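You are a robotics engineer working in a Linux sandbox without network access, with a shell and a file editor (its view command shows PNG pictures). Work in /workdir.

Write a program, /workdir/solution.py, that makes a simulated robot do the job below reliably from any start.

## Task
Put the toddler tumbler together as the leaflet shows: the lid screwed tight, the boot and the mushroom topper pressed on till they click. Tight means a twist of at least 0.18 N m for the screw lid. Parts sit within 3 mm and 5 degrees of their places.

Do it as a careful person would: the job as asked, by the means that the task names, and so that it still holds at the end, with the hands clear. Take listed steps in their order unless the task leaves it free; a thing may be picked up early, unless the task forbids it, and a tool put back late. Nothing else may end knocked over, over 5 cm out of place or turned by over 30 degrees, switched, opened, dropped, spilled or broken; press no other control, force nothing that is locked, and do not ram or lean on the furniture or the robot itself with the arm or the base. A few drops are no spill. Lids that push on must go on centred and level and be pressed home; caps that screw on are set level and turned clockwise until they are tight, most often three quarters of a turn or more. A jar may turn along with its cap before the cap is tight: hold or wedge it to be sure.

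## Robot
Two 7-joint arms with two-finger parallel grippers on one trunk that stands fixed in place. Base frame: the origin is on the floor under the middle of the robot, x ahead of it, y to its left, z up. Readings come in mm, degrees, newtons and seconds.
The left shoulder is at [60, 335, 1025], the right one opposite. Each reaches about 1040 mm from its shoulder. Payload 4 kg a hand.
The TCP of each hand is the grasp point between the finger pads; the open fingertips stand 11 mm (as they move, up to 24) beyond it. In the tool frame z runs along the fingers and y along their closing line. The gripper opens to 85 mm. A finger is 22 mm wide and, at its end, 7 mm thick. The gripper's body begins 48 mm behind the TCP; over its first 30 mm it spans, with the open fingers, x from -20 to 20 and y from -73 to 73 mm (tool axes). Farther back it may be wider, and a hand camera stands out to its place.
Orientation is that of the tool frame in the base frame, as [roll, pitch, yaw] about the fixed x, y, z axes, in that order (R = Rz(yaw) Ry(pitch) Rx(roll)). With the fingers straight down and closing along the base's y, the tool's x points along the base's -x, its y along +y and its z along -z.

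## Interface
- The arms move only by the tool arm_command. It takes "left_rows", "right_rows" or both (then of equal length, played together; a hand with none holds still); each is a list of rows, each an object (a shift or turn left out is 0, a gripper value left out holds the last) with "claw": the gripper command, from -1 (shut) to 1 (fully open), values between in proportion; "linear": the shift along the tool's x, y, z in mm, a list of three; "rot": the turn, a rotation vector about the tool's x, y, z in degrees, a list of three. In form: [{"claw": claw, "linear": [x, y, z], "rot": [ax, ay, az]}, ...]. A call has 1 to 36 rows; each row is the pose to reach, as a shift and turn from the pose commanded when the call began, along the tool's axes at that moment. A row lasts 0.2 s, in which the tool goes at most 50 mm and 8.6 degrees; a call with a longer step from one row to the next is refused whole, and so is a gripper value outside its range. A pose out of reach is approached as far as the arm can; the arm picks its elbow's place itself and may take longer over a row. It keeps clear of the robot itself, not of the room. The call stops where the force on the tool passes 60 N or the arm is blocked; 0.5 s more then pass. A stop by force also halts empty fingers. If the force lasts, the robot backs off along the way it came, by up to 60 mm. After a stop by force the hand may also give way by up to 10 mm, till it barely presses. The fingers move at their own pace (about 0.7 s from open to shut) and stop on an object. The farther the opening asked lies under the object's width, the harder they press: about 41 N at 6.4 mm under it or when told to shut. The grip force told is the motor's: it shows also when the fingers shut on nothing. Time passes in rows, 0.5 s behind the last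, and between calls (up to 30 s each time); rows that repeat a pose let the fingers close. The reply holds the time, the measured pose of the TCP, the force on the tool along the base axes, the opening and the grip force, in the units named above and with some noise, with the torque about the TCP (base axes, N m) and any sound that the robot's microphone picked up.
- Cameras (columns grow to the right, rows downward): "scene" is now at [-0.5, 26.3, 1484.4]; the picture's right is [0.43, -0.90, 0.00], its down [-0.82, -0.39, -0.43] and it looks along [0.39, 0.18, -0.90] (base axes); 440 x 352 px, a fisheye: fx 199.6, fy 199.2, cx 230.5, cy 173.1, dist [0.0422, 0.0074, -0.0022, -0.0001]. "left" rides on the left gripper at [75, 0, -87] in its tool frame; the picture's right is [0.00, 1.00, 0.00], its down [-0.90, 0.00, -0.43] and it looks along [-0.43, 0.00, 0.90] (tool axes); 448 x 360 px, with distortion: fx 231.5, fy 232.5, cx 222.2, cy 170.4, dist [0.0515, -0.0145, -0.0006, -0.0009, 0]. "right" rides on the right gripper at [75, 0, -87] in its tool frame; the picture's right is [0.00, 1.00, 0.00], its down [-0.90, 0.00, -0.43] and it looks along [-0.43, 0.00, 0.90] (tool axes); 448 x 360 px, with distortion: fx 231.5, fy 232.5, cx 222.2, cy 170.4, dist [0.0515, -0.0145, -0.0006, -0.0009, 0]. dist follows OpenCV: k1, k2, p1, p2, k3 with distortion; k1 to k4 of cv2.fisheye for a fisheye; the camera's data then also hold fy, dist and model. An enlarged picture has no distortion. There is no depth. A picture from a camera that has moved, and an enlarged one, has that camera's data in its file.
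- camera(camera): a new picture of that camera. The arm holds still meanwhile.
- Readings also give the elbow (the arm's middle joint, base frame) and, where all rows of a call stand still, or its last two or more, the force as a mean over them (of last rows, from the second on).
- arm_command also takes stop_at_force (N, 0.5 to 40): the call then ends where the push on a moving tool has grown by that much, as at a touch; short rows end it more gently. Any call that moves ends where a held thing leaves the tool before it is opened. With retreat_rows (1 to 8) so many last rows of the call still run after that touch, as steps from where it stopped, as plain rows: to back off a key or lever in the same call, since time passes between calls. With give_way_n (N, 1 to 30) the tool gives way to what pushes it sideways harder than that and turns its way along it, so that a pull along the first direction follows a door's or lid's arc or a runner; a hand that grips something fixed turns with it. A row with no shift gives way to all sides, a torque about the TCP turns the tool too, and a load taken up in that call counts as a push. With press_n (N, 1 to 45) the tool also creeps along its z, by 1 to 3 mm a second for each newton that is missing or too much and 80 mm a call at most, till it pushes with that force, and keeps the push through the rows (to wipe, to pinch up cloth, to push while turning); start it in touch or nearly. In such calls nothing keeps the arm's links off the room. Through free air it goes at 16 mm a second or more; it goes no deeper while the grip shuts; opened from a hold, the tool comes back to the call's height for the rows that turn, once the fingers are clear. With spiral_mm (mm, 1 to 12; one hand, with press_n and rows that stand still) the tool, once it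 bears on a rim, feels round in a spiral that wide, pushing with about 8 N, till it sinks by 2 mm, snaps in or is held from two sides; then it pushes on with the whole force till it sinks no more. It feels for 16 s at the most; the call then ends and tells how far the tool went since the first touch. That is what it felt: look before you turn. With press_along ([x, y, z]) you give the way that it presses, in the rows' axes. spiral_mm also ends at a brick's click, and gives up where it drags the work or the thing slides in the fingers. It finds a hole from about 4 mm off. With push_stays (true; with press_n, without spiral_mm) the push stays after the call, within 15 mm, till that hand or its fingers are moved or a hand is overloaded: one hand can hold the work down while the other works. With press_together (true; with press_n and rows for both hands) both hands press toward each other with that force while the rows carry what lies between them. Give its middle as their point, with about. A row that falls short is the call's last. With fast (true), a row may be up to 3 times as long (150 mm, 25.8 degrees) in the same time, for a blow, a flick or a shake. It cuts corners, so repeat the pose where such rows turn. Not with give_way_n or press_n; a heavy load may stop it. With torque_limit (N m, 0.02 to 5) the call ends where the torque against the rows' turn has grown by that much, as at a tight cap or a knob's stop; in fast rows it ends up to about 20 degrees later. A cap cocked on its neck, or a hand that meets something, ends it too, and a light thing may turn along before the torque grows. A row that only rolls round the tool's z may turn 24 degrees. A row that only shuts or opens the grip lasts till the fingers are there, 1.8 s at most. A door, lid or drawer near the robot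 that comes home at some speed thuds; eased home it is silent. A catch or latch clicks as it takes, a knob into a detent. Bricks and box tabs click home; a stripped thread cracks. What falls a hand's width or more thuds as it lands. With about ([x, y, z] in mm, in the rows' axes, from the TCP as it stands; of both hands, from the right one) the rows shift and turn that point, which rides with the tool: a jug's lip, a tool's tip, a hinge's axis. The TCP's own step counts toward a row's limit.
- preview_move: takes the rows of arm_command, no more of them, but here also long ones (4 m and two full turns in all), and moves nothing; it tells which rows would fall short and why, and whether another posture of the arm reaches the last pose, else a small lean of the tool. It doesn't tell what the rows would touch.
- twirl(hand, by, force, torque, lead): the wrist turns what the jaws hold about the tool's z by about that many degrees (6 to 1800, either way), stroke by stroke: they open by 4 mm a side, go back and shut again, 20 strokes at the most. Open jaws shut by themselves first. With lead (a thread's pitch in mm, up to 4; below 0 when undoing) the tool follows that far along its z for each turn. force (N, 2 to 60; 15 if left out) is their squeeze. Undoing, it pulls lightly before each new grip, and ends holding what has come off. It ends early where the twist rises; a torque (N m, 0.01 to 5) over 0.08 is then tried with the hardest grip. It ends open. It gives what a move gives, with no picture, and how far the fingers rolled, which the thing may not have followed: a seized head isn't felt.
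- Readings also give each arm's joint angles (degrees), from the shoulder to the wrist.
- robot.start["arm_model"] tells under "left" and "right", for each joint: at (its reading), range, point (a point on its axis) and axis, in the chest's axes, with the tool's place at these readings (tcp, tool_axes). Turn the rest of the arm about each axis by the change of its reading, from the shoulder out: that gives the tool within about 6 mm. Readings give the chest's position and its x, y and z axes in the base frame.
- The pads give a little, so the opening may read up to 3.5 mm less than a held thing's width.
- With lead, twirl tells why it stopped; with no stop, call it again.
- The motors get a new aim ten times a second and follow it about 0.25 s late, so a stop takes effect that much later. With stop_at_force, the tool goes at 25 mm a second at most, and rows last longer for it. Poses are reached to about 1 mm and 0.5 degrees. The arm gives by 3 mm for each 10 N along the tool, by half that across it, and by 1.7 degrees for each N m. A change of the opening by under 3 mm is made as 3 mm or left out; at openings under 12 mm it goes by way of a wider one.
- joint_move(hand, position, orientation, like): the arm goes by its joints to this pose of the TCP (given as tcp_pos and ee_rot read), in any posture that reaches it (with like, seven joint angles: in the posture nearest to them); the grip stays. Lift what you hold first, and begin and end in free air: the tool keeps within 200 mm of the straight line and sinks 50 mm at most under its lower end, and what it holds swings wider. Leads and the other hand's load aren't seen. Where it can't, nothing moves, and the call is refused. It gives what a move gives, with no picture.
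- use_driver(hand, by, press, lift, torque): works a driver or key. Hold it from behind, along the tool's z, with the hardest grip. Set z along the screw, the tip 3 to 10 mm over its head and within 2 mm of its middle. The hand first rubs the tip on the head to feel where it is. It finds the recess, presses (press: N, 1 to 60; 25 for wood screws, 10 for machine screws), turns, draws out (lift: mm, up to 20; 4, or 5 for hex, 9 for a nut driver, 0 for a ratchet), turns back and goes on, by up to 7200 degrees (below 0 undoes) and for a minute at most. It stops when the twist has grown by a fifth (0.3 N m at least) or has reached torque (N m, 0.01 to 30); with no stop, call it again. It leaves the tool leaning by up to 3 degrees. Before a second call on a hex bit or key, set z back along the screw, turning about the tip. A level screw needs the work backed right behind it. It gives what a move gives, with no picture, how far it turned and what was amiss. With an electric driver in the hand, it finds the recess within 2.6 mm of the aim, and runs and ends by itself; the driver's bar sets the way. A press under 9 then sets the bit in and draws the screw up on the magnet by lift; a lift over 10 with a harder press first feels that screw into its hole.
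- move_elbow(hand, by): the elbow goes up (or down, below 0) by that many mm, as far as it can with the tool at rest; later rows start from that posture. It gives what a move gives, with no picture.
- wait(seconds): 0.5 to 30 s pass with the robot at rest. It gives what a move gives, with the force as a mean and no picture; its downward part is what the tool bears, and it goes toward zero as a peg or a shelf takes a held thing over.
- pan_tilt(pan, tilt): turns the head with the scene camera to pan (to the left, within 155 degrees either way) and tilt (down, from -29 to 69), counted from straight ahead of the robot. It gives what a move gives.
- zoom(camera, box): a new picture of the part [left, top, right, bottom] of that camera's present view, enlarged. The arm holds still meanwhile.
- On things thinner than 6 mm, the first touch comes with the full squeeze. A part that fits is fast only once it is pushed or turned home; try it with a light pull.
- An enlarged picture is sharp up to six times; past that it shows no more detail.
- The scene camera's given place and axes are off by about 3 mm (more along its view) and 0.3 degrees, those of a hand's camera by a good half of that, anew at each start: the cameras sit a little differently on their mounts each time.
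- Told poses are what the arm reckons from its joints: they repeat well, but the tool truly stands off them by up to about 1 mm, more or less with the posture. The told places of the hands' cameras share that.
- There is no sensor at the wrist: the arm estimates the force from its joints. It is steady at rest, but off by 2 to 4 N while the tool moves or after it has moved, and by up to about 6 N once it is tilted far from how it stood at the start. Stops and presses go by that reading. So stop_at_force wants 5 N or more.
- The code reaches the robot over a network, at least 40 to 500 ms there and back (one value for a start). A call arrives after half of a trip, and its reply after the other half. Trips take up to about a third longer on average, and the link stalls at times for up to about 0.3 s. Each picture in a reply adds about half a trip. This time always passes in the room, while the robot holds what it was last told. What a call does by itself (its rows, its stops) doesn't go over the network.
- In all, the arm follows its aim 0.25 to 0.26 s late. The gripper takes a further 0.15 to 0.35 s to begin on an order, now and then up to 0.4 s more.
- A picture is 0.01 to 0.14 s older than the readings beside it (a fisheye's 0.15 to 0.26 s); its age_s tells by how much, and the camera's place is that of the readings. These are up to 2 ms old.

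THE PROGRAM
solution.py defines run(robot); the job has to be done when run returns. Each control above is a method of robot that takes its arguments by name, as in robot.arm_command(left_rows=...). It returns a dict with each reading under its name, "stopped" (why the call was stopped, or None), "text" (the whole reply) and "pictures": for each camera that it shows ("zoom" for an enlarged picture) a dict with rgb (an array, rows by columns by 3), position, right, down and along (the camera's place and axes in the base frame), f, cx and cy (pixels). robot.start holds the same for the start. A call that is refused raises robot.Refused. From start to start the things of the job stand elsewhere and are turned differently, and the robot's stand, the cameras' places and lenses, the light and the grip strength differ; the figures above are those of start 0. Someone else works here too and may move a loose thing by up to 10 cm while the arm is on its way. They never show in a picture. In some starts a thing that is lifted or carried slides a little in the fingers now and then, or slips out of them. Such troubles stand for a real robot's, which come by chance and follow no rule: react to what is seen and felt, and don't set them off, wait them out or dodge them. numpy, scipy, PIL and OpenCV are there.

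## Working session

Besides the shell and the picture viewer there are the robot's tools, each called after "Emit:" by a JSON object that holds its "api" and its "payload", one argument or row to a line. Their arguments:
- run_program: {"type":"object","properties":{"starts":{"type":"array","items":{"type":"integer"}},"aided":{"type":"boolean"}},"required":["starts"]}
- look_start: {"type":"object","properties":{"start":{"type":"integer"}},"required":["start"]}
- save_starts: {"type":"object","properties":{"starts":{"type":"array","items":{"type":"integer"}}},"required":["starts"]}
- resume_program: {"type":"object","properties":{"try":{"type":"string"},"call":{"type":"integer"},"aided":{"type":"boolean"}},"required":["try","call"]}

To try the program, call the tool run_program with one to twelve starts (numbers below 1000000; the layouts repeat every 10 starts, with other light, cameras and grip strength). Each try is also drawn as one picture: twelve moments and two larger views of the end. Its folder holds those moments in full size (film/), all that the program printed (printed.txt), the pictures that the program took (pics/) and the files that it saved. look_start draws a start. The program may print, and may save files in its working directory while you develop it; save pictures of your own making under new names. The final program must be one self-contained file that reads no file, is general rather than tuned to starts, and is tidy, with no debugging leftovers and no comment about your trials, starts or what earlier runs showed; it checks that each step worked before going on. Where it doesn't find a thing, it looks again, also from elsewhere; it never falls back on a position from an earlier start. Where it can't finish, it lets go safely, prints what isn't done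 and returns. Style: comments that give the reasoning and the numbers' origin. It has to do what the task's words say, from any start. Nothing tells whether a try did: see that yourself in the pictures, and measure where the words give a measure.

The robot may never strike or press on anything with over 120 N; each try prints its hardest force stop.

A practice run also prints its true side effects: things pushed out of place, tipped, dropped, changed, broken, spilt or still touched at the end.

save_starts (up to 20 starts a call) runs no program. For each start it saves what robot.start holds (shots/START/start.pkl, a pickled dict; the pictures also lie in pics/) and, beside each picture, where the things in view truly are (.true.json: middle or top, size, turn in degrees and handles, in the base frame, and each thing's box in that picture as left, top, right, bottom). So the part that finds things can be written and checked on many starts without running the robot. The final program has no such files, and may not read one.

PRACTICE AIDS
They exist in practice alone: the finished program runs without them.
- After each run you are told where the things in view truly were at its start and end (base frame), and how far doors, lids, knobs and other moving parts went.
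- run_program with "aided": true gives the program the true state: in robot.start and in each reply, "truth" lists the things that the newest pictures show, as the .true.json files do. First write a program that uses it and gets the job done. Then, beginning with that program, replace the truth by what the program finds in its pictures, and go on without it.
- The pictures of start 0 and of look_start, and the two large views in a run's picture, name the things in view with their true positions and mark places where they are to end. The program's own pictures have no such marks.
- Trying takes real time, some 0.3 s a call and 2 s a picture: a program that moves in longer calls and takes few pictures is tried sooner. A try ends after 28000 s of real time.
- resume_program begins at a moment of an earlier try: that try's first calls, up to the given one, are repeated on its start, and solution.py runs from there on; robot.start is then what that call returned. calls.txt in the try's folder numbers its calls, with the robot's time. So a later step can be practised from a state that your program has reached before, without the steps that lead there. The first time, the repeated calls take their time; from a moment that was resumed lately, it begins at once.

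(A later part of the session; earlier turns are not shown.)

```bash
cd /workdir && cat src/d_plan.py && cat dev_collect.py && cat devlib.py
```

```text
# ---------------------------------------------------------------------------------- planning

class Kinematics:
    """One arm's chain, from the robot's own model of it. Works on many postures at once."""

    def __init__(self, model, chest):
        self.at, self.range = np.array(model["at"]), np.array(model["range"])
        self.points = apply(chest, model["point"])
        self.axes = unit(np.array(model["axis"]) @ chest[:3, :3].T)
        tool = Rotation.from_matrix(np.array(model["tool_axes"]).T).as_matrix()
        self.tool = chest @ pose(tool, model["tcp"])
        # With all joints at zero the arm points straight up, and its axes alternate z and y.
        points, axes, tool = (a[0] for a in self.forward(np.zeros(7)))
        self.sign, self.zero_tool = np.sign(axes.sum(1)), tool[:3, :3]
        self.shoulder = np.array([*points[0, :2], points[1, 2]])
        self.upper, self.fore, self.hand = np.diff([*points[1::2, 2], tool[2, 3]])

    def forward(self, q):
        """The joints' points and axes, and the tool's pose."""
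        a = np.radians(np.atleast_2d(q) - self.at)[..., None, None]
        T = np.tile(np.eye(4), (len(a), 1, 1))
        points, axes = np.empty((2, len(a), 7, 3))
        for j, (point, axis) in enumerate(zip(self.points, self.axes)):
            R, K = T[:, :3, :3], np.cross(np.eye(3), axis)
            points[:, j], axes[:, j] = R @ point + T[:, :3, 3], R @ axis
            R[:] = R @ (np.eye(3) + np.sin(a[:, j]) * K + (1 - np.cos(a[:, j])) * (K @ K))
            T[:, :3, 3] = points[:, j] - R @ point
        return points, axes, T @ self.tool

    def follow(self, q, T, rounds=2):
        """Go to tool pose T by the least joint motion, as arm_command does; also the miss."""
        for _ in range(rounds):
            points, axes, now = self.forward(q)
            # Turns count as arcs of 300 mm, about the hand's length.
            J = np.concatenate([np.cross(axes, now[:, None, :3, 3] - points), 300 * axes], 2)
            twist = np.cross(now[:, :3, :3], T[..., :3, :3], axis=-2).sum(-1) / 2
            miss = np.hstack([T[..., :3, 3] - now[:, :3, 3], 300 * twist])
            gain = J.transpose(0, 2, 1) @ J + 10.0 ** 2 * np.eye(6)  # damped near full stretch
            q = q + np.degrees(J @ np.linalg.solve(gain, miss[..., None]))[..., 0]
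        return q, norm(miss, axis=1)

    def inverse(self, T):
        """Postures for a tool pose, with the elbow up to 75 degrees to either side of the top."""
        wrist = T[:3, 3] - T[:3, 2] * self.hand - self.shoulder
        cos = (wrist @ wrist - self.upper ** 2 - self.fore ** 2) / (2 * self.upper * self.fore)
        if abs(cos) >= 1:
            return np.zeros((0, 7))
        bend, along = np.arccos(cos), unit(wrist)
        top = unit(Z - along * along[2])
        side = np.radians(np.arange(-75, 76, 15))[:, None]
        out = np.cos(side) * top + np.sin(side) * np.cross(along, top)
        a = np.arctan2(self.fore * np.sin(bend), self.upper + self.fore * cos)
        x, z = np.sin(a) * along - np.cos(a) * out, np.cos(a) * along + np.sin(a) * out
        upper = np.stack([x, np.cross(z, x), z], 2)
        fore = upper @ turn(Y, np.degrees(bend))[:3, :3]
        hand = fore.transpose(0, 2, 1) @ T[:3, :3] @ self.zero_tool.T

        def zyz(M, s):
            return np.stack([np.arctan2(s * M[:, 1, 2], s * M[:, 0, 2]),
                             s * np.arccos(np.clip(M[:, 2, 2], -1, 1)),
                             np.arctan2(s * M[:, 2, 1], -s * M[:, 2, 0])], 1)

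        q = np.vstack([np.hstack([zyz(upper, s), np.full_like(side, bend), zyz(hand, w)])
                       for s in (1, -1) for w in (1, -1)])
        q = np.degrees(q) * self.sign
        return q[self.margin(q) > 0]  # good to a few degrees: the links' offsets are left out

    def margin(self, q):
        return np.minimum(q - self.range[:, 0], self.range[:, 1] - q).min(-1)

    @staticmethod
    def link_balls(points):
        """Centres of balls of LINK radius from the middle of the upper arm to the wrist."""
        shoulder, elbow, wrist = (points[:, j, None] for j in (1, 3, 5))
        t = np.linspace(0, 1, 6)[:, None]
        return np.hstack([elbow + (shoulder - elbow) * t[1:] * 0.7, elbow + (wrist - elbow) * t])


LINK = 56.0  # the links are 92 mm thick and slightly cranked
# Keep-outs: both tables, what stands on the neighbouring one, the walls behind and on the right,
# and the robot's own shoulder plate and mast.
ROOM = [block((470, -720, 0), (1300, 2000, TABLE)), block((520, 640, 0), (1300, 2000, 830)),
        block((1180, -2000, 0), (2000, 2000, 2500)), block((-2000, -2000, 0), (2000, -850, 2500)),
        block((-120, -430, 820), (140, 430, 900)), cylinder(90, 0, 1600)]

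# Ways through a run of tool poses: the postures at its start and its end, and their costs.
Ways = namedtuple("Ways", "first last cost")


class World:
    """Where everything is, and the questions of reach and room that follow from that."""

    def __init__(self, start):
        chest = pose(np.array(start["chest axes"]).T, start["chest position"])
        self.arms = {h: Kinematics(start["arm_model"][h], chest) for h in HANDS}
        self.things = {}  # name: pose, for all that is not in a hand
        self.loads = {}  # hand: (name, pose in the tool frame)
        self.joints, self.opening = {}, {}
        self.edges = (490.0, -600.0, 560.0)  # the table's front, right and left, till measured
        self.random = np.random.default_rng(0)

    def body(self, hand, opening=None, load=None):
        """Balls in the tool frame for a hand and what it holds."""
        balls = hand_balls(self.opening[hand] if opening is None else opening)
        load = load or self.loads.get(hand)
        if load:
            skin = apply(load[1], SHAPES[load[0]].skin)
            balls = np.vstack([balls, np.column_stack([skin, np.zeros(len(skin))])])
        return balls

    def arm_balls(self, hand):
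        points, _, tool = self.arms[hand].forward(self.joints[hand])
        links, balls = Kinematics.link_balls(points)[0], self.body(hand)
        return (np.vstack([links, apply(tool[0], balls[:, :3])]),
                np.concatenate([np.full(len(links), LINK), balls[:, 3]]))

    def room_at(self, points, radii=0.0, skip=(), beside=None):
        """Room left round balls, up to 60 mm; beside names an arm that counts as an obstacle."""
        radii = np.broadcast_to(radii, points.shape[:-1])
        room = np.minimum(distance(ROOM, points) - radii, 60.0)
        for name, T in self.things.items():
            shape = SHAPES[name]
            near = norm(points - apply(T, shape.middle), axis=-1) - radii < shape.radius + 100
            if name not in skip and near.any():
                gap = distance(shape.solids, apply(inv(T), points[near])) - radii[near]
                room[near] = np.minimum(room[near], gap)
        if beside:
            centres, sizes = self.arm_balls(beside)
            near = ((points > centres.min(0) - 180) & (points < centres.max(0) + 180)).all(-1)
            gap = (norm(points[near][:, None] - centres, axis=2) - sizes).min(1) - radii[near]
            room[near] = np.minimum(room[near], gap - 10)  # the other arm's model is coarse too
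        return room

    def hand_room(self, poses, balls, skip=(), beside=None):
        """The least room round a hand's balls at each of some tool poses."""
        poses = np.array(poses)
        points = balls[:, :3] @ poses[:, :3, :3].transpose(0, 2, 1) + poses[:, None, :3, 3]
        return self.room_at(points, balls[:, 3], skip, beside).min(1)

    def ways(self, hand, poses, beside=None, start=None):
        """The postures from which the arm gets through a run of tool poses in straight lines."""
        arm = self.arms[hand]
        q = arm.inverse(poses[0]) if start is None else np.atleast_2d(start)
        run = [poses[0]] + [A @ D for A, B in zip(poses, poses[1:]) for D in between(A, B, 60, 15)]
        first, margin = None, np.full(len(q), 180.0)
        for T in run:
            if not len(q):
                return None
            q, miss = arm.follow(q, T, 3)
            first = q if first is None else first
            margin = np.minimum(margin, arm.margin(q))
            keep = (miss < 3) & (margin > 7)  # the robot's own posture may differ by a few degrees
            q, first, margin = q[keep], first[keep], margin[keep]
        points = np.stack([arm.forward(ends)[0] for ends in (first, q)], 1)
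        links = Kinematics.link_balls(points.reshape(-1, 7, 3))
        room = self.room_at(links, LINK, (), beside).min(1).reshape(-1, 2).min(1)
        # Liked: joints far from their ends, links far from things, the elbow high.
        cost = ((np.maximum(28 - margin, 0) / 14) ** 2 + np.maximum(50 - room, 0) / 30
                + np.maximum(1350 - points[:, 0, 3, 2], 0) / 250)
        keep = room > 15
        return Ways(first[keep], q[keep], cost[keep]) if keep.any() else None

    def posture_room(self, hand, q):
        """Room round the whole arm and its load; the load also has to stay over the table."""
        points, _, tools = self.arms[hand].forward(q)
        room = np.minimum(
            self.room_at(Kinematics.link_balls(points), LINK, (), OTHER[hand]).min(1),
            self.hand_room(tools, self.body(hand), (), OTHER[hand]))
        if hand in self.loads:
            name, held = self.loads[hand]
            x, y, _ = (tools @ held @ np.append(SHAPES[name].middle, 1))[:, :3].T
            front, right, left = self.edges
            room = np.minimum.reduce([room, x - front, y - right, left - y])
        return room

    def route(self, hand, goal):
        """Postures that lead to a goal by straight joint moves: a lazily checked road map."""
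        arm, start = self.arms[hand], self.joints[hand]
        ends = np.array([start, goal])
        end_room = np.minimum(self.posture_room(hand, ends), 25) - 3

        def free(a, b):
            # 25 mm of room on the way, or little less than the start and the goal have.
            q = np.linspace(a, b, int(np.abs(b - a).max() / 2) + 3)
            away = np.abs(q[:, None] - ends).max(2)
            return (self.posture_room(hand, q) > np.minimum((end_room + away).min(1), 25)).all()

        if free(start, goal):
            return [goal]
        for spread in (20, 45, 70):
            # Postures along the direct way: some scattered, some with the tool raised.
            line = start + np.clip(self.random.uniform(-0.3, 1.3, (400, 1)), 0, 1) * (goal - start)
            line[:300] += self.random.normal(0, spread, (300, 7)) * self.random.random((300, 1))
            raised = arm.forward(line[250:])[2]
            raised[:, :3, 3] += self.random.uniform((-100, -60, 20), (40, 60, 200), (150, 3))
            line[250:] = arm.follow(line[250:], raised, 3)[0]
            line = line[arm.margin(line) > 5]
            nodes = np.vstack([ends, line[self.posture_room(hand, line) > 28]])
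            at = arm.forward(nodes)[2][:, :3, 3]
            # Each leg costs a stop. A load is kept low, so that it can't fall far.
            toll = 20 + (np.maximum(at[:, 2] - at[:2, 2].max(), 0) / 2 if hand in self.loads else 0)
            length = norm(nodes[:, None] - nodes, axis=2) + norm(at[:, None] - at, axis=2) / 8 + toll
            checked = set()
            for _ in range(250):
                total, before = dijkstra(length, indices=0, return_predecessors=True)
                if np.isinf(total[1]):
                    break
                path = [1]
                while path[0]:
                    path.insert(0, before[path[0]])
                for leg in zip(path, path[1:]):
                    if leg not in checked and not free(*nodes[list(leg)]):
                        length[leg] = length[leg[::-1]] = np.inf
                        break
                    checked.add(leg)
                else:
                    return list(nodes[path[1:]])
        raise Setback(f"no free way for the {hand} arm")



LOG = open('log.txt', 'w', buffering=1)
def print(*a):
    LOG.write(' '.join(map(str, a)) + '\n')


class Rig(World):
    def __init__(self, robot):
        super().__init__(robot.start)
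        self.robot, self.tool = robot, {}
        self.truth = {}
        self.read(robot.start)
        self.lens = dict(robot.start["pictures"])
        self.mount = {h: inv(self.tool[h]) @ camera_pose(self.lens[h]) for h in HANDS}

    def read(self, reply):
        self.last = reply
        for h in HANDS if "left_ee_rot" in reply else ():
            rot = Rotation.from_euler("xyz", reply[h + "_ee_rot"], degrees=True).as_matrix()
            self.tool[h] = pose(rot, reply[h + "_tcp_pos"])
            self.joints[h] = np.array(reply[h + "_joint angles"])
            self.opening[h] = reply[h + "_opening"]
        for t in reply.get("truth") or []:
            self.truth[t["name"]] = t

    def call(self, control, **arguments):
        reply = getattr(self.robot, control)(**arguments)
        self.read(reply)
        return reply

    def travel(self, hand, T, q):
        for goal in self.route(hand, q):
            start = self.joints[hand]
            n = int(np.abs(goal - start).max() / 70) + 1
            for leg in np.linspace(start, goal, n + 1)[1:]:
                P = T if np.allclose(leg, q) else self.arms[hand].forward(leg)[2][0]
                r = self.call("joint_move", hand=hand, position=P[:3, 3].tolist(), like=leg.tolist(),
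                          orientation=Rotation.from_matrix(P[:3, :3]).as_euler("xyz", degrees=True).tolist())
                print("   leg", hand, r["time_s"], np.round(self.joints[hand] - leg), np.round(self.tool[hand][:3, 3] - P[:3, 3], 1), r["stopped"])

    def go(self, hand, poses):
        best = None
        for T, extra in poses:
            w = self.ways(hand, [T], OTHER[hand])
            if w is None or self.hand_room([T], self.body(hand), (), OTHER[hand])[0] < 20:
                continue
            c = w.cost + norm(w.first - self.joints[hand], axis=1) / 100 + extra
            if best is None or c.min() < best[0]:
                best = c.min(), T, w.first[c.argmin()]
        if best is None:
            return False
        self.travel(hand, *best[1:])
        return True

    def zoom(self, camera, points):
        lens = self.lens[camera]
        C = camera_pose(lens) if camera == "scene" else self.tool[camera] @ self.mount[camera]
        p = apply(inv(C), points)
        r = np.hypot(p[:, 0], p[:, 1])
        a = np.arctan2(r, p[:, 2])
        a = a * (1 + 0.042 * a * a) if camera == "scene" else np.tan(a) * (1 + 0.05 * np.tan(a) ** 2)
        uv = p[:, :2] * (lens["f"] * a / r)[:, None] + (lens["cx"], lens["cy"])
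        size = lens["rgb"].shape[1::-1]
        box = np.clip([uv.min(0), uv.max(0)], 0, size).astype(int).ravel().tolist()
        return self.call("zoom", camera=camera, box=box)["pictures"]["zoom"]


def camera_pose(picture):
    axes = np.column_stack([picture[k] for k in ("right", "down", "along")])
    return pose(Rotation.from_matrix(axes).as_matrix(), picture["position"])


NAMES = {"silicone boot": "boot", "toddler tumbler": "tumbler", "handle ring": "ring", "screw lid": "lid",
         "drinking straw": "straw", "mushroom topper": "topper", "straw holder": "holder", "wooden stand": "stand", "leaflet": "leaflet"}


def true_pose(t):
    n = NAMES[t["name"]]
    c = np.array(t["centre"], float)
    if n == "ring":
        return shift(*c) @ turn(Z, t["yaw"]) @ turn(X, t["tilt"]) @ shift(z=34)
    if n == "tumbler" and t["tilt"] > 45:
        return shift(*c) @ turn(Z, t["yaw"]) @ turn(Y, 90) @ shift(z=-68)
    if n == "leaflet":
        return shift(c[0], c[1], TABLE) @ turn(Z, t["yaw"] + 90) @ shift(x=-96)
    return shift(c[0], c[1], c[2] - t["size"][2] / 2) @ turn(Z, t["yaw"])


def run(robot):
    import pickle, time
    b = Rig(robot)
    b.things = {"straw": shift(650, -120, 746), "stand": shift(620, 400, 740)}
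    t0 = time.time()
    for h, s in (("left", 1), ("right", -1)):
        b.go(h, [(shift(330, 480 * s, 1080) @ turn(Z, a) @ DOWN, 0) for a in (-30, 0, 30)])
    r = b.call("pan_tilt", pan=0, tilt=48)
    print(list(r.get("pictures", {})))
    b.lens["scene"] = b.call("camera", camera="scene")["pictures"]["scene"]
    out = {"tiles": [], "pads": {}, "close": []}
    for y in (420, 140, -140, -420):
        out["tiles"].append(b.zoom("scene", corners((470, y - 170, TABLE), (1000, y + 170, TABLE))))
    for h in HANDS:
        out["pads"][h] = (b.zoom(h, apply(b.tool[h], corners((-15, -60, -30), (15, 60, 20)))), b.tool[h], b.opening[h])
    b.things = {NAMES[n]: true_pose(t) for n, t in b.truth.items() if n in NAMES}
    print({n: np.round(T[:3, 3]) for n, T in b.things.items()})
    out["truth"] = b.truth
    for n in ("ring", "tumbler", "boot", "lid", "topper", "straw"):
        if n not in b.things:
            continue
        mid = apply(b.things[n], SHAPES[n].middle)
        h = "left" if mid[1] > 30 else "right"
        poses = []
        for az in range(-90, 91, 30):
            for el in (45, 65):
                C = shift(*mid) @ turn(Z, az) @ turn(Y, el - 64.4) @ DOWN
                R = C[:3, :3] @ b.mount[h][:3, :3]
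                C = pose(R, mid - R[:, 2] * (260 if n == "straw" else 210))
                poses.append((C @ inv(b.mount[h]), abs(el - (45 if n == "straw" else 65)) / 20))
        if h == "right" and b.tool["left"][0, 3] > 400:
            b.go("left", [(shift(330, 480, 1080) @ DOWN, 0)])
        if h == "left" and b.tool["right"][0, 3] > 400:
            b.go("right", [(shift(330, -480, 1080) @ DOWN, 0)])
        if b.go(h, poses):
            r = SHAPES[n].radius + 15
            pts = apply(b.things[n], SHAPES[n].points)
            out["close"].append((n, h, b.zoom(h, corners(pts.min(0) - 12, pts.max(0) + 12)), dict(b.tool), dict(b.opening), dict(b.joints), dict(b.truth)))
    out["start"] = {k: v for k, v in robot.start.items()}
    pickle.dump(out, open("data.pkl", "wb"))
    print("real", time.time() - t0)
import pickle,glob,numpy as np,cv2,types,sys
def load(files=('a_base','b_shapes','c_vision','d_plan')):
    S=types.ModuleType('S'); import os
    for f in files:
        p=f'/workdir/src/{f}.py'
        if os.path.exists(p): exec(compile(open(p).read(),p,'exec'),S.__dict__)
    return S
NAMES = {"silicone boot": "boot", "toddler tumbler": "tumbler", "handle ring": "ring", "screw lid": "lid",
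         "drinking straw": "straw", "mushroom topper": "topper", "straw holder": "holder", "wooden stand": "stand", "leaflet": "leaflet"}
def true_pose(S,t):
    n = NAMES[t["name"]]; c = np.array(t["centre"], float)
    if n == "ring": return S.shift(*c) @ S.turn(S.Z, t["yaw"]) @ S.turn(S.X, t["tilt"]) @ S.shift(z=34)
    if n == "tumbler" and t["tilt"] > 45: return S.shift(*c) @ S.turn(S.Z, t["yaw"]) @ S.turn(S.Y, 90) @ S.shift(z=-68)
    if n == "leaflet": return S.shift(c[0], c[1], 740) @ S.turn(S.Z, t["yaw"] + 90) @ S.shift(x=-96)
    return S.shift(c[0], c[1], c[2] - t["size"][2] / 2) @ S.turn(S.Z, t["yaw"])
STARTS=[0,1,2,3,4,5,6,7,8,9,13,14,18]
def data(s): return pickle.load(open(f'/workdir/data/{s}.pkl','rb'))
def truth(S,d): return {NAMES[n]:true_pose(S,t) for n,t in d['truth'].items() if n in NAMES}
def mont(ims,cols,path):
    H=max(i.shape[0] for i in ims); W=max(i.shape[1] for i in ims)
    M=np.zeros((H*((len(ims)+cols-1)//cols),W*cols,3),np.uint8)
    for k,i in enumerate(ims):
        r,c=divmod(k,cols); M[r*H:r*H+i.shape[0],c*W:c*W+i.shape[1]]=i if i.ndim==3 else i[...,None]
    cv2.imwrite(path,M[:,:,::-1])
np.set_printoptions(precision=2,suppress=True,linewidth=170)
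```

View /workdir/start0/pics/000_scene.png

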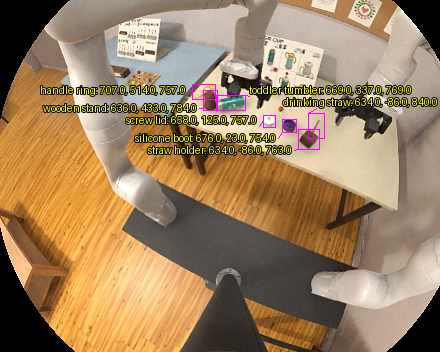

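```bash
cd /workdir && ls runs | head -40; ls runs/012_start5 runs/012_start5/pics; cat t4.py; cat t3.py; cat lib0.py; cat e9.py; cat e8.py
```

```text
002_start1
003_start1
004_start1
005_start4
006_start5
007_start5
008_start5
009_start5
010_start5
011_start5
012_start5
014_start0
015_start1
015_start13
015_start14
015_start18
015_start2
015_start3
015_start4
015_start5
015_start6
015_start7
015_start8
015_start9
runs/012_start5:
calls.txt
film
film.png
pics
printed.txt
solution.py

runs/012_start5/pics:
168_zoom.json
168_zoom.png
177_zoom.json
177_zoom.png
180_zoom.json
180_zoom.png
181_scene.json
181_scene.png
184_zoom.json
184_zoom.png
185_scene.json
185_scene.png
187_right.json
187_right.png
188_zoom.json
188_zoom.png
190_scene.json
190_scene.png
191_right.json
191_right.png
192_zoom.json
192_zoom.png
194_scene.json
194_scene.png
196_scene.json
196_scene.png
198_scene.json
198_scene.png
199_right.json
199_right.png
200_zoom.json
200_zoom.png
204_right.json
204_right.png
205_zoom.json
205_zoom.png
206_scene.json
206_scene.png
from t3 import *
ims=[]; res={}
for s in STARTS:
    d=data(s); T=truth(S,d); t0=time.time()
    v=S.mosaic(d['tiles'],doubt=0)
    e=S.table_edges(v)
    F=S.search(v,['leaflet','stand','holder','tumbler','boot','ring','topper'],{},e)
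    if 'holder' in F: F['straw']=F['holder']@S.shift(z=6)
    F.update(S.search(v,['lid'],F,e)); res[s]=F
    line=[]
    for n in S.SHAPES:
        if n not in F: line.append(n+' MISSING'); continue
        if n=='straw' or n not in T: continue
        m=S.SHAPES[n].middle*(n!='leaflet')+(np.array([0,0,-34])-S.SHAPES[n].middle)*(n=='ring')
        x=S.apply(F[n],m)-S.apply(T[n],m)
        line.append(f"{n[:4]} {x[0]:3.0f} {x[1]:3.0f} a{S.angle(F[n][:3,2],T[n][:3,2]):.0f}"+(f" y{S.rotvec(F[n]@S.inv(T[n]))[2]:.0f}" if n=='leaflet' else ''))
    print(s,np.round(e),' | '.join(line),round(time.time()-t0,1))
    ims.append(draw(v,[S.Body(S.SHAPES[n],P,1) for n,P in F.items()])[:350,:800])
pickle.dump(res,open('data/found.pkl','wb'))
mont(ims[:8],2,'/tmp/m1.png')
from devlib import *
import time
S=load()
def camera_pose(p):
    return S.pose(S.Rotation.from_matrix(np.column_stack([p[k] for k in ("right","down","along")])).as_matrix(),p['position'])
def mkview(p,**kw): return S.View(p['rgb'],camera_pose(p),p['f'],(p['cx'],p['cy']),**kw)
def draw(view,bodies,k=1):
    im=cv2.resize(view.rgb,None,fx=k,fy=k,interpolation=cv2.INTER_CUBIC)
    for b in bodies:
        if b.doubt is None: continue
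        pts,n,c=S.outline(view,b,bodies)
        if len(pts)<4: continue
        uv=view.project(S.apply(b.place(view),pts)); miss,sc=S.find_edges(view,uv,n,c,0,2.5)
        for p,m,s in zip(uv,miss,sc):
            cv2.circle(im,tuple(((p+.5)*k-.5).round().astype(int).tolist()),1,(0,255,0) if s>.15 and abs(m)<1.5 else (255,0,255),-1)
    return im
if __name__=='__main__':
  ims={}; rng=np.random.default_rng(0)
  for s in STARTS:
    d=data(s); T=truth(S,d); w=S.World(d['start']); line=[]
    for n,h,p,tool,op,jo,tr in d['close']:
        w.joints,w.opening=jo,op
        balls=[np.concatenate(a) for a in zip(*[w.arm_balls(x) for x in S.HANDS])]
        t0=time.time()
        v=mkview(p,balls=balls)
        mid=S.apply(T[n],S.SHAPES[n].middle); yawd=6 if n in('ring','tumbler') else 0
        P=S.shift(*rng.normal(0,4,2))@S.shift(*mid)@S.turn(S.Z,rng.normal()*yawd*.7)@S.shift(*-mid)@T[n]
        b=S.Body(S.SHAPES[n],P,(6,6,.5,.5,.5,yawd))
        bodies=[b]+[S.Body(S.SHAPES[m],Q) for m,Q in T.items() if m!=n]
        S.fit([v],bodies)
        e=S.apply(b.pose,b.shape.middle)-mid; r=S.rotvec(b.pose@S.inv(T[n]))
        line.append(f"{n[:4]} {h[0]} {e[0]:4.1f} {e[1]:4.1f} {e[2]:4.1f} r{r[2]:4.1f} s{b.seen[0][1]:.2f}")
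        ims.setdefault(n,[]).append(draw(v,bodies))
    print(s,' | '.join(line),round(time.time()-t0,2))
  mont([ims[n][k] for k in (0,4) for n in ims],4,'/tmp/m1.png')
import numpy as np, cv2, json, pickle, time
from scipy.spatial.transform import Rotation as Rot
np.set_printoptions(precision=1,suppress=True,linewidth=160)
def rpy(a): return Rot.from_euler('xyz',a,degrees=True).as_matrix()
def torpy(R): return Rot.from_matrix(R).as_euler('xyz',degrees=True)
def rv(v): return Rot.from_rotvec(np.array(v,float),degrees=True).as_matrix()
def torv(R): return Rot.from_matrix(R).as_rotvec(degrees=True)
def Rz(a): return rv([0,0,a])
def Ry(a): return rv([0,a,0])
def Rx(a): return rv([a,0,0])
DOWN=np.diag([-1.,1,-1])
CAM=np.array([75.,0,-87]); CAMDIR=np.array([-0.4319,0,0.9019])
class Bot:
    def __init__(s,robot):
        s.r=robot; s.last=robot.start; s.truth={}; s.upd(robot.start)
    def upd(s,r):
        if 'left_tcp_pos' in r: s.last=r
        t=r.get('truth')
        if t:
            if isinstance(t,dict): t=t.get('things',[])
            for x in t: s.truth[x['name']]=x
        return r
    def pose(s,h): return np.array(s.last[h+'_tcp_pos'],float),rpy(s.last[h+'_ee_rot'])
    def force(s,h): return np.array(s.last[h+'_contact_force'])
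    def show(s,h,tag=''):
        l=s.last
        print(tag,'t',l['time_s'],h,l[h+'_tcp_pos'],l[h+'_ee_rot'],'F',l[h+'_contact_force'],'T',l[h+'_ft_torque'],'op',l[h+'_opening'],l[h+'_grip_force'],'J',l[h+'_joint angles'],'stop',(l['stopped'] or '')[:70])
        ex=[x for x in l['text'].split('\n') if not x.startswith(('left joints','right joints','stopped in','left_','right_','time_s','chest','head pan'))]
        if ex: print('    >>',ex)
    def rows(s,h,p,R,step=45,rstep=8,claw=None,n=None):
        p0,R0=s.pose(h)
        d=R0.T@(np.array(p,float)-p0); w=torv(R0.T@R)
        if n is None: n=int(max(1,np.ceil(np.linalg.norm(d)/step),np.ceil(np.linalg.norm(w)/rstep)))
        out=[]
        for i in range(1,n+1):
            row={'linear':(d*i/n).tolist(),'rot':(w*i/n).tolist()}
            if claw is not None: row['claw']=claw
            out.append(row)
        return out
    def cmd(s,h,rows,**kw):
        return s.upd(s.r.arm_command(**{h+'_rows':rows},**kw))
    def move(s,h,p,R=None,step=45,rstep=8,claw=None,**kw):
        if R is None: R=s.pose(h)[1]
        while True:
            rows=s.rows(h,p,R,step,rstep,claw)
            r=s.cmd(h,rows[:36],**kw)
            if len(rows)<=36 or r['stopped']: return r
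    def grip(s,h,mm):
        return s.cmd(h,[{'claw':float(np.clip(mm/42.5-1,-1,1))}])
    def jm(s,h,p,R,like=None):
        kw={} if like is None else {'like':list(map(float,like))}
        return s.upd(s.r.joint_move(hand=h,position=list(map(float,p)),orientation=torpy(R).tolist(),**kw))
    def cam(s,c):
        r=s.upd(s.r.camera(camera=c)); return r['pictures'][c]
    def zoom(s,c,box):
        r=s.upd(s.r.zoom(camera=c,box=[int(b) for b in box])); return r['pictures']['zoom']
    def lookat(s,h,target,dist,R):
        c=np.array(target,float)-R@CAMDIR*dist
        return s.move(h,c-R@CAM,R)
def project(pic,P):
    P=np.atleast_2d(P)-pic['position']
    X=np.stack([P@pic['right'],P@pic['down'],P@pic['along']],1)
    K=np.array([[pic['f'],0,pic['cx']],[0,pic.get('fy',pic['f']),pic['cy']],[0,0,1.]])
    if pic.get('model')=='fisheye':
        return cv2.fisheye.projectPoints(X[None],np.zeros(3),np.zeros(3),K,np.array(pic['dist'],float))[0][0]
    return cv2.projectPoints(X,np.zeros(3),np.zeros(3),K,np.array(pic.get('dist',[0,0,0,0,0]),float))[0][:,0]
def zoomat(b,c,pic,P,half):
    u,v=project(pic,P)[0]
    H,W=pic['rgb'].shape[:2]
    u=np.clip(u,half,W-half); v=np.clip(v,half,H-half)
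    return b.zoom(c,[u-half,v-half,u+half,v+half])
class Kin:
    def __init__(self, model, chest):
        self.at=np.array(model['at'],float); self.range=np.array(model['range'],float)
        self.points=np.array(model['point'],float)+chest
        a=np.array(model['axis'],float); self.axes=a/np.linalg.norm(a,axis=1,keepdims=True)
        self.tcp=np.array(model['tcp'],float)+chest
        self.tool=Rot.from_matrix(np.array(model['tool_axes'],float).T).as_matrix()
        pts,axes,p,R=self.forward(np.zeros((1,7)))
        self.sign=np.sign(axes[0].sum(1)); self.zero_tool=R[0]
        self.shoulder=pts[0,1]*[0,0,1]+pts[0,0]*[1,1,0]
        self.upper,self.fore,self.hand=np.diff([pts[0,1,2],pts[0,3,2],pts[0,5,2],p[0,2]])
    def forward(self,q):
        q=np.atleast_2d(q); n=len(q)
        R=np.tile(np.eye(3),(n,1,1)); t=np.zeros((n,3)); pts=np.empty((n,7,3)); axes=np.empty((n,7,3))
        for j in range(7):
            pts[:,j]=R@self.points[j]+t; axes[:,j]=R@self.axes[j]
            R=R@Rot.from_rotvec(np.radians(q[:,j:j+1]-self.at[j])*self.axes[j]).as_matrix()
            t=pts[:,j]-R@self.points[j]
        return pts,axes,R@self.tcp+t,R@self.tool
    def step(self,q,p,R,damp=15.):
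        pts,axes,p0,R0=self.forward(q)
        J=np.concatenate([np.cross(axes,p0[:,None]-pts),axes*300],2)
        e=np.concatenate([p-p0,Rot.from_matrix(R@R0.transpose(0,2,1)).as_rotvec()*300],1)
        y=np.linalg.solve(J.transpose(0,2,1)@J+damp**2*np.eye(6),e[...,None])
        return q+np.degrees(J@y)[...,0],np.linalg.norm(e,axis=1)
    def inverse(self,p,R,swivels):
        w=p-R[:,2]*self.hand-self.shoulder; d=np.linalg.norm(w)
        c=(d*d-self.upper**2-self.fore**2)/(2*self.upper*self.fore)
        if abs(c)>=1: return np.zeros((0,7))
        q4=np.arccos(c); u=w/d
        up=np.array([0,0,1.])-u*u[2]; up/=np.linalg.norm(up)
        s=np.radians(swivels)[:,None]; out=np.cos(s)*up+np.sin(s)*np.cross(u,up)
        a=np.arctan2(self.fore*np.sin(q4),self.upper+self.fore*c)
        z=np.cos(a)*u+np.sin(a)*out; x=np.sin(a)*u-np.cos(a)*out
        U=np.stack([x,np.cross(z,x),z],2)
        Wr=(U@Ry(np.degrees(q4))).transpose(0,2,1)@R@self.zero_tool.T
        def zyz(M,f):
            return np.stack([np.arctan2(f*M[:,1,2],f*M[:,0,2]),f*np.arccos(np.clip(M[:,2,2],-1,1)),np.arctan2(f*M[:,2,1],-f*M[:,2,0])],1)
        q=np.vstack([np.hstack([zyz(U,f),np.full((len(U),1),q4),zyz(Wr,g)]) for f in (1,-1) for g in (1,-1)])
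        q=np.degrees(q)*self.sign
        for _ in range(3): q,e=self.step(q,p,R)
        return q[(e<3)&(self.margin(q)>0)]
    def margin(self,q): return np.minimum(q-self.range[:,0],self.range[:,1]-q).min(-1)
def goto(b,h,p,R,margin=12):
    if not hasattr(b,'K'): b.K={k:Kin((b.r.start.get('arm_model') or pickle.load(open('/workdir/shots/5/start.pkl','rb'))['arm_model'])[k],np.array(b.r.start['chest position'])) for k in ('left','right')}
    k=b.K[h]; q=k.inverse(np.array(p,float),R,np.arange(-70,71,5.))
    q=q[k.margin(q)>margin]
    if not len(q): print('no ik',p); return None
    el=k.forward(q)[0][:,3]
    c=np.linalg.norm(q-b.last[h+'_joint angles'],axis=1)-el[:,2]*.5-np.minimum(k.margin(q),30)*3
    q=q[c.argmin()]
    try: r=b.jm(h,p,R,q)
    except b.r.Refused as e: print('refused',e); return None
    print('   planned',q); return r
def view(b,h,target,dist,az,el,flip=False):
    """camera looks toward azimuth az, el degrees below level"""
    R=Rz(az)@Ry(el-64.4)@DOWN
    if flip: R=Rz(az)@Ry(el-115.6)@DOWN@Rz(180)
    c=np.array(target,float)-R@CAMDIR*dist
    return goto(b,h,c-R@CAM,R)
def toolR(z,x):
    z=np.array(z,float); z/=np.linalg.norm(z); x=np.array(x,float); x-=z*(x@z); x/=np.linalg.norm(x)
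    return np.stack([x,np.cross(z,x),z],1)
def hv(az,el=0): 
    a,e=np.radians([az,el]); return np.array([np.cos(a)*np.cos(e),np.sin(a)*np.cos(e),np.sin(e)])
def tr(b,*names):
    b.upd(b.r.camera(camera='scene'))
    for n in names:
        t=b.truth.get(n); print('   TRUE',n,t and {k:v for k,v in t.items() if k not in('name','size')})
def zat(b,c,P,half):
    pic=b.cam(c); return zoomat(b,c,pic,P,half)
def szoom(b,P,half):
    if not hasattr(b,'sp'): b.sp=b.cam('scene')
    return zoomat(b,'scene',b.sp,P,half)
def run(robot):
    b=Bot(robot); h='left'; s=np.array([592.3,-52,744.])
    b.move('right',b.pose('right')[0]+[-60,-150,30])
    b.grip(h,74); p,R=b.pose(h); b.move(h,p-R[:,2]*80); b.move(h,p-R[:,2]*80+[0,80,200])
    R=Rz(-25)@Ry(-25)@DOWN; c=np.array([750,53,740+14.]); g=c-R[:,2]*14
    b.grip(h,55); goto(b,h,[640,120,1000],R); b.move(h,g-R[:,2]*50,R); b.zoom(h,[150,80,290,192])
    b.move(h,g,R,stop_at_force=10); b.grip(h,0); b.show(h); b.zoom(h,[170,150,275,234]);tr(b,'mushroom topper')
    b.move(h,g+[-50,40,230],R); p=g+[s[0]-750,s[1]-53,937-740]; b.move(h,p+[0,0,15],R); b.show(h); b.zoom(h,[170,130,275,214]);tr(b,'mushroom topper','drinking straw')
    view(b,'right',s+[0,0,190],260,70,20); zat(b,'right',s+[0,0,190],32)
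    b.move(h,p+[0,0,-22],R,step=2,stop_at_force=6); b.show(h); tr(b,'mushroom topper','drinking straw'); zat(b,'right',s+[0,0,190],32)
    for f in (8,14,20,28):
        r=b.cmd(h,[{}]*6,press_n=f,press_along=(R.T@[0,0,-1]).tolist()); b.show(h,f'press{f}'); tr(b,'mushroom topper','drinking straw')
        if 'heard' in r['text']: break
    zat(b,'right',s+[0,0,190],32)
    b.move(h,b.pose(h)[0]+[0,0,1.5],R); b.grip(h,55); b.move(h,b.pose(h)[0]-R[:,2]*70,R); zat(b,'right',s+[0,0,190],32); tr(b,'mushroom topper','drinking straw')
def run(robot):
    b=Bot(robot); h='right'; s=np.array([592.6,-51.6,744.])
    b.move(h,b.pose(h)[0]+[-20,0,120])
    R=Ry(-30)@DOWN; top=np.array([700,-189,934.]); g=top+[0,0,-18]-R[:,2]*12
    b.grip(h,40); goto(b,h,g+[-50,0,100],R); b.move(h,g-R[:,2]*50,R); b.zoom(h,[110,40,330,216])
    b.move(h,g,R,stop_at_force=10); b.grip(h,0); b.show(h); b.zoom(h,[110,40,330,216]);tr(b,'drinking straw')
    b.move(h,g+[0,0,60],R,step=10); b.show(h); tr(b,'drinking straw','straw holder')
    b.move(h,g+[-30,0,175],R); b.show(h)
    p=g-top+[s[0],s[1],899+188+12]; b.move(h,p,R); b.show(h); b.zoom(h,[185,40,259,100]); tr(b,'drinking straw','screw lid'); b.zoom('left',[140,0,300,128])
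    t=np.array(b.truth['drinking straw']['centre'])
    b.move(h,p+[0,0,-40],R,step=3,stop_at_force=6); b.show(h); tr(b,'drinking straw'); b.zoom('left',[140,0,300,128])
    if not b.last['stopped']:
        b.move(h,p+[0,0,-175],R,step=10,stop_at_force=6); b.show(h); tr(b,'drinking straw'); b.zoom('left',[140,0,300,128])
        b.grip(h,40); b.move(h,b.pose(h)[0]-R[:,2]*70,R); tr(b,'drinking straw'); b.zoom(h,[150,60,290,172])
```

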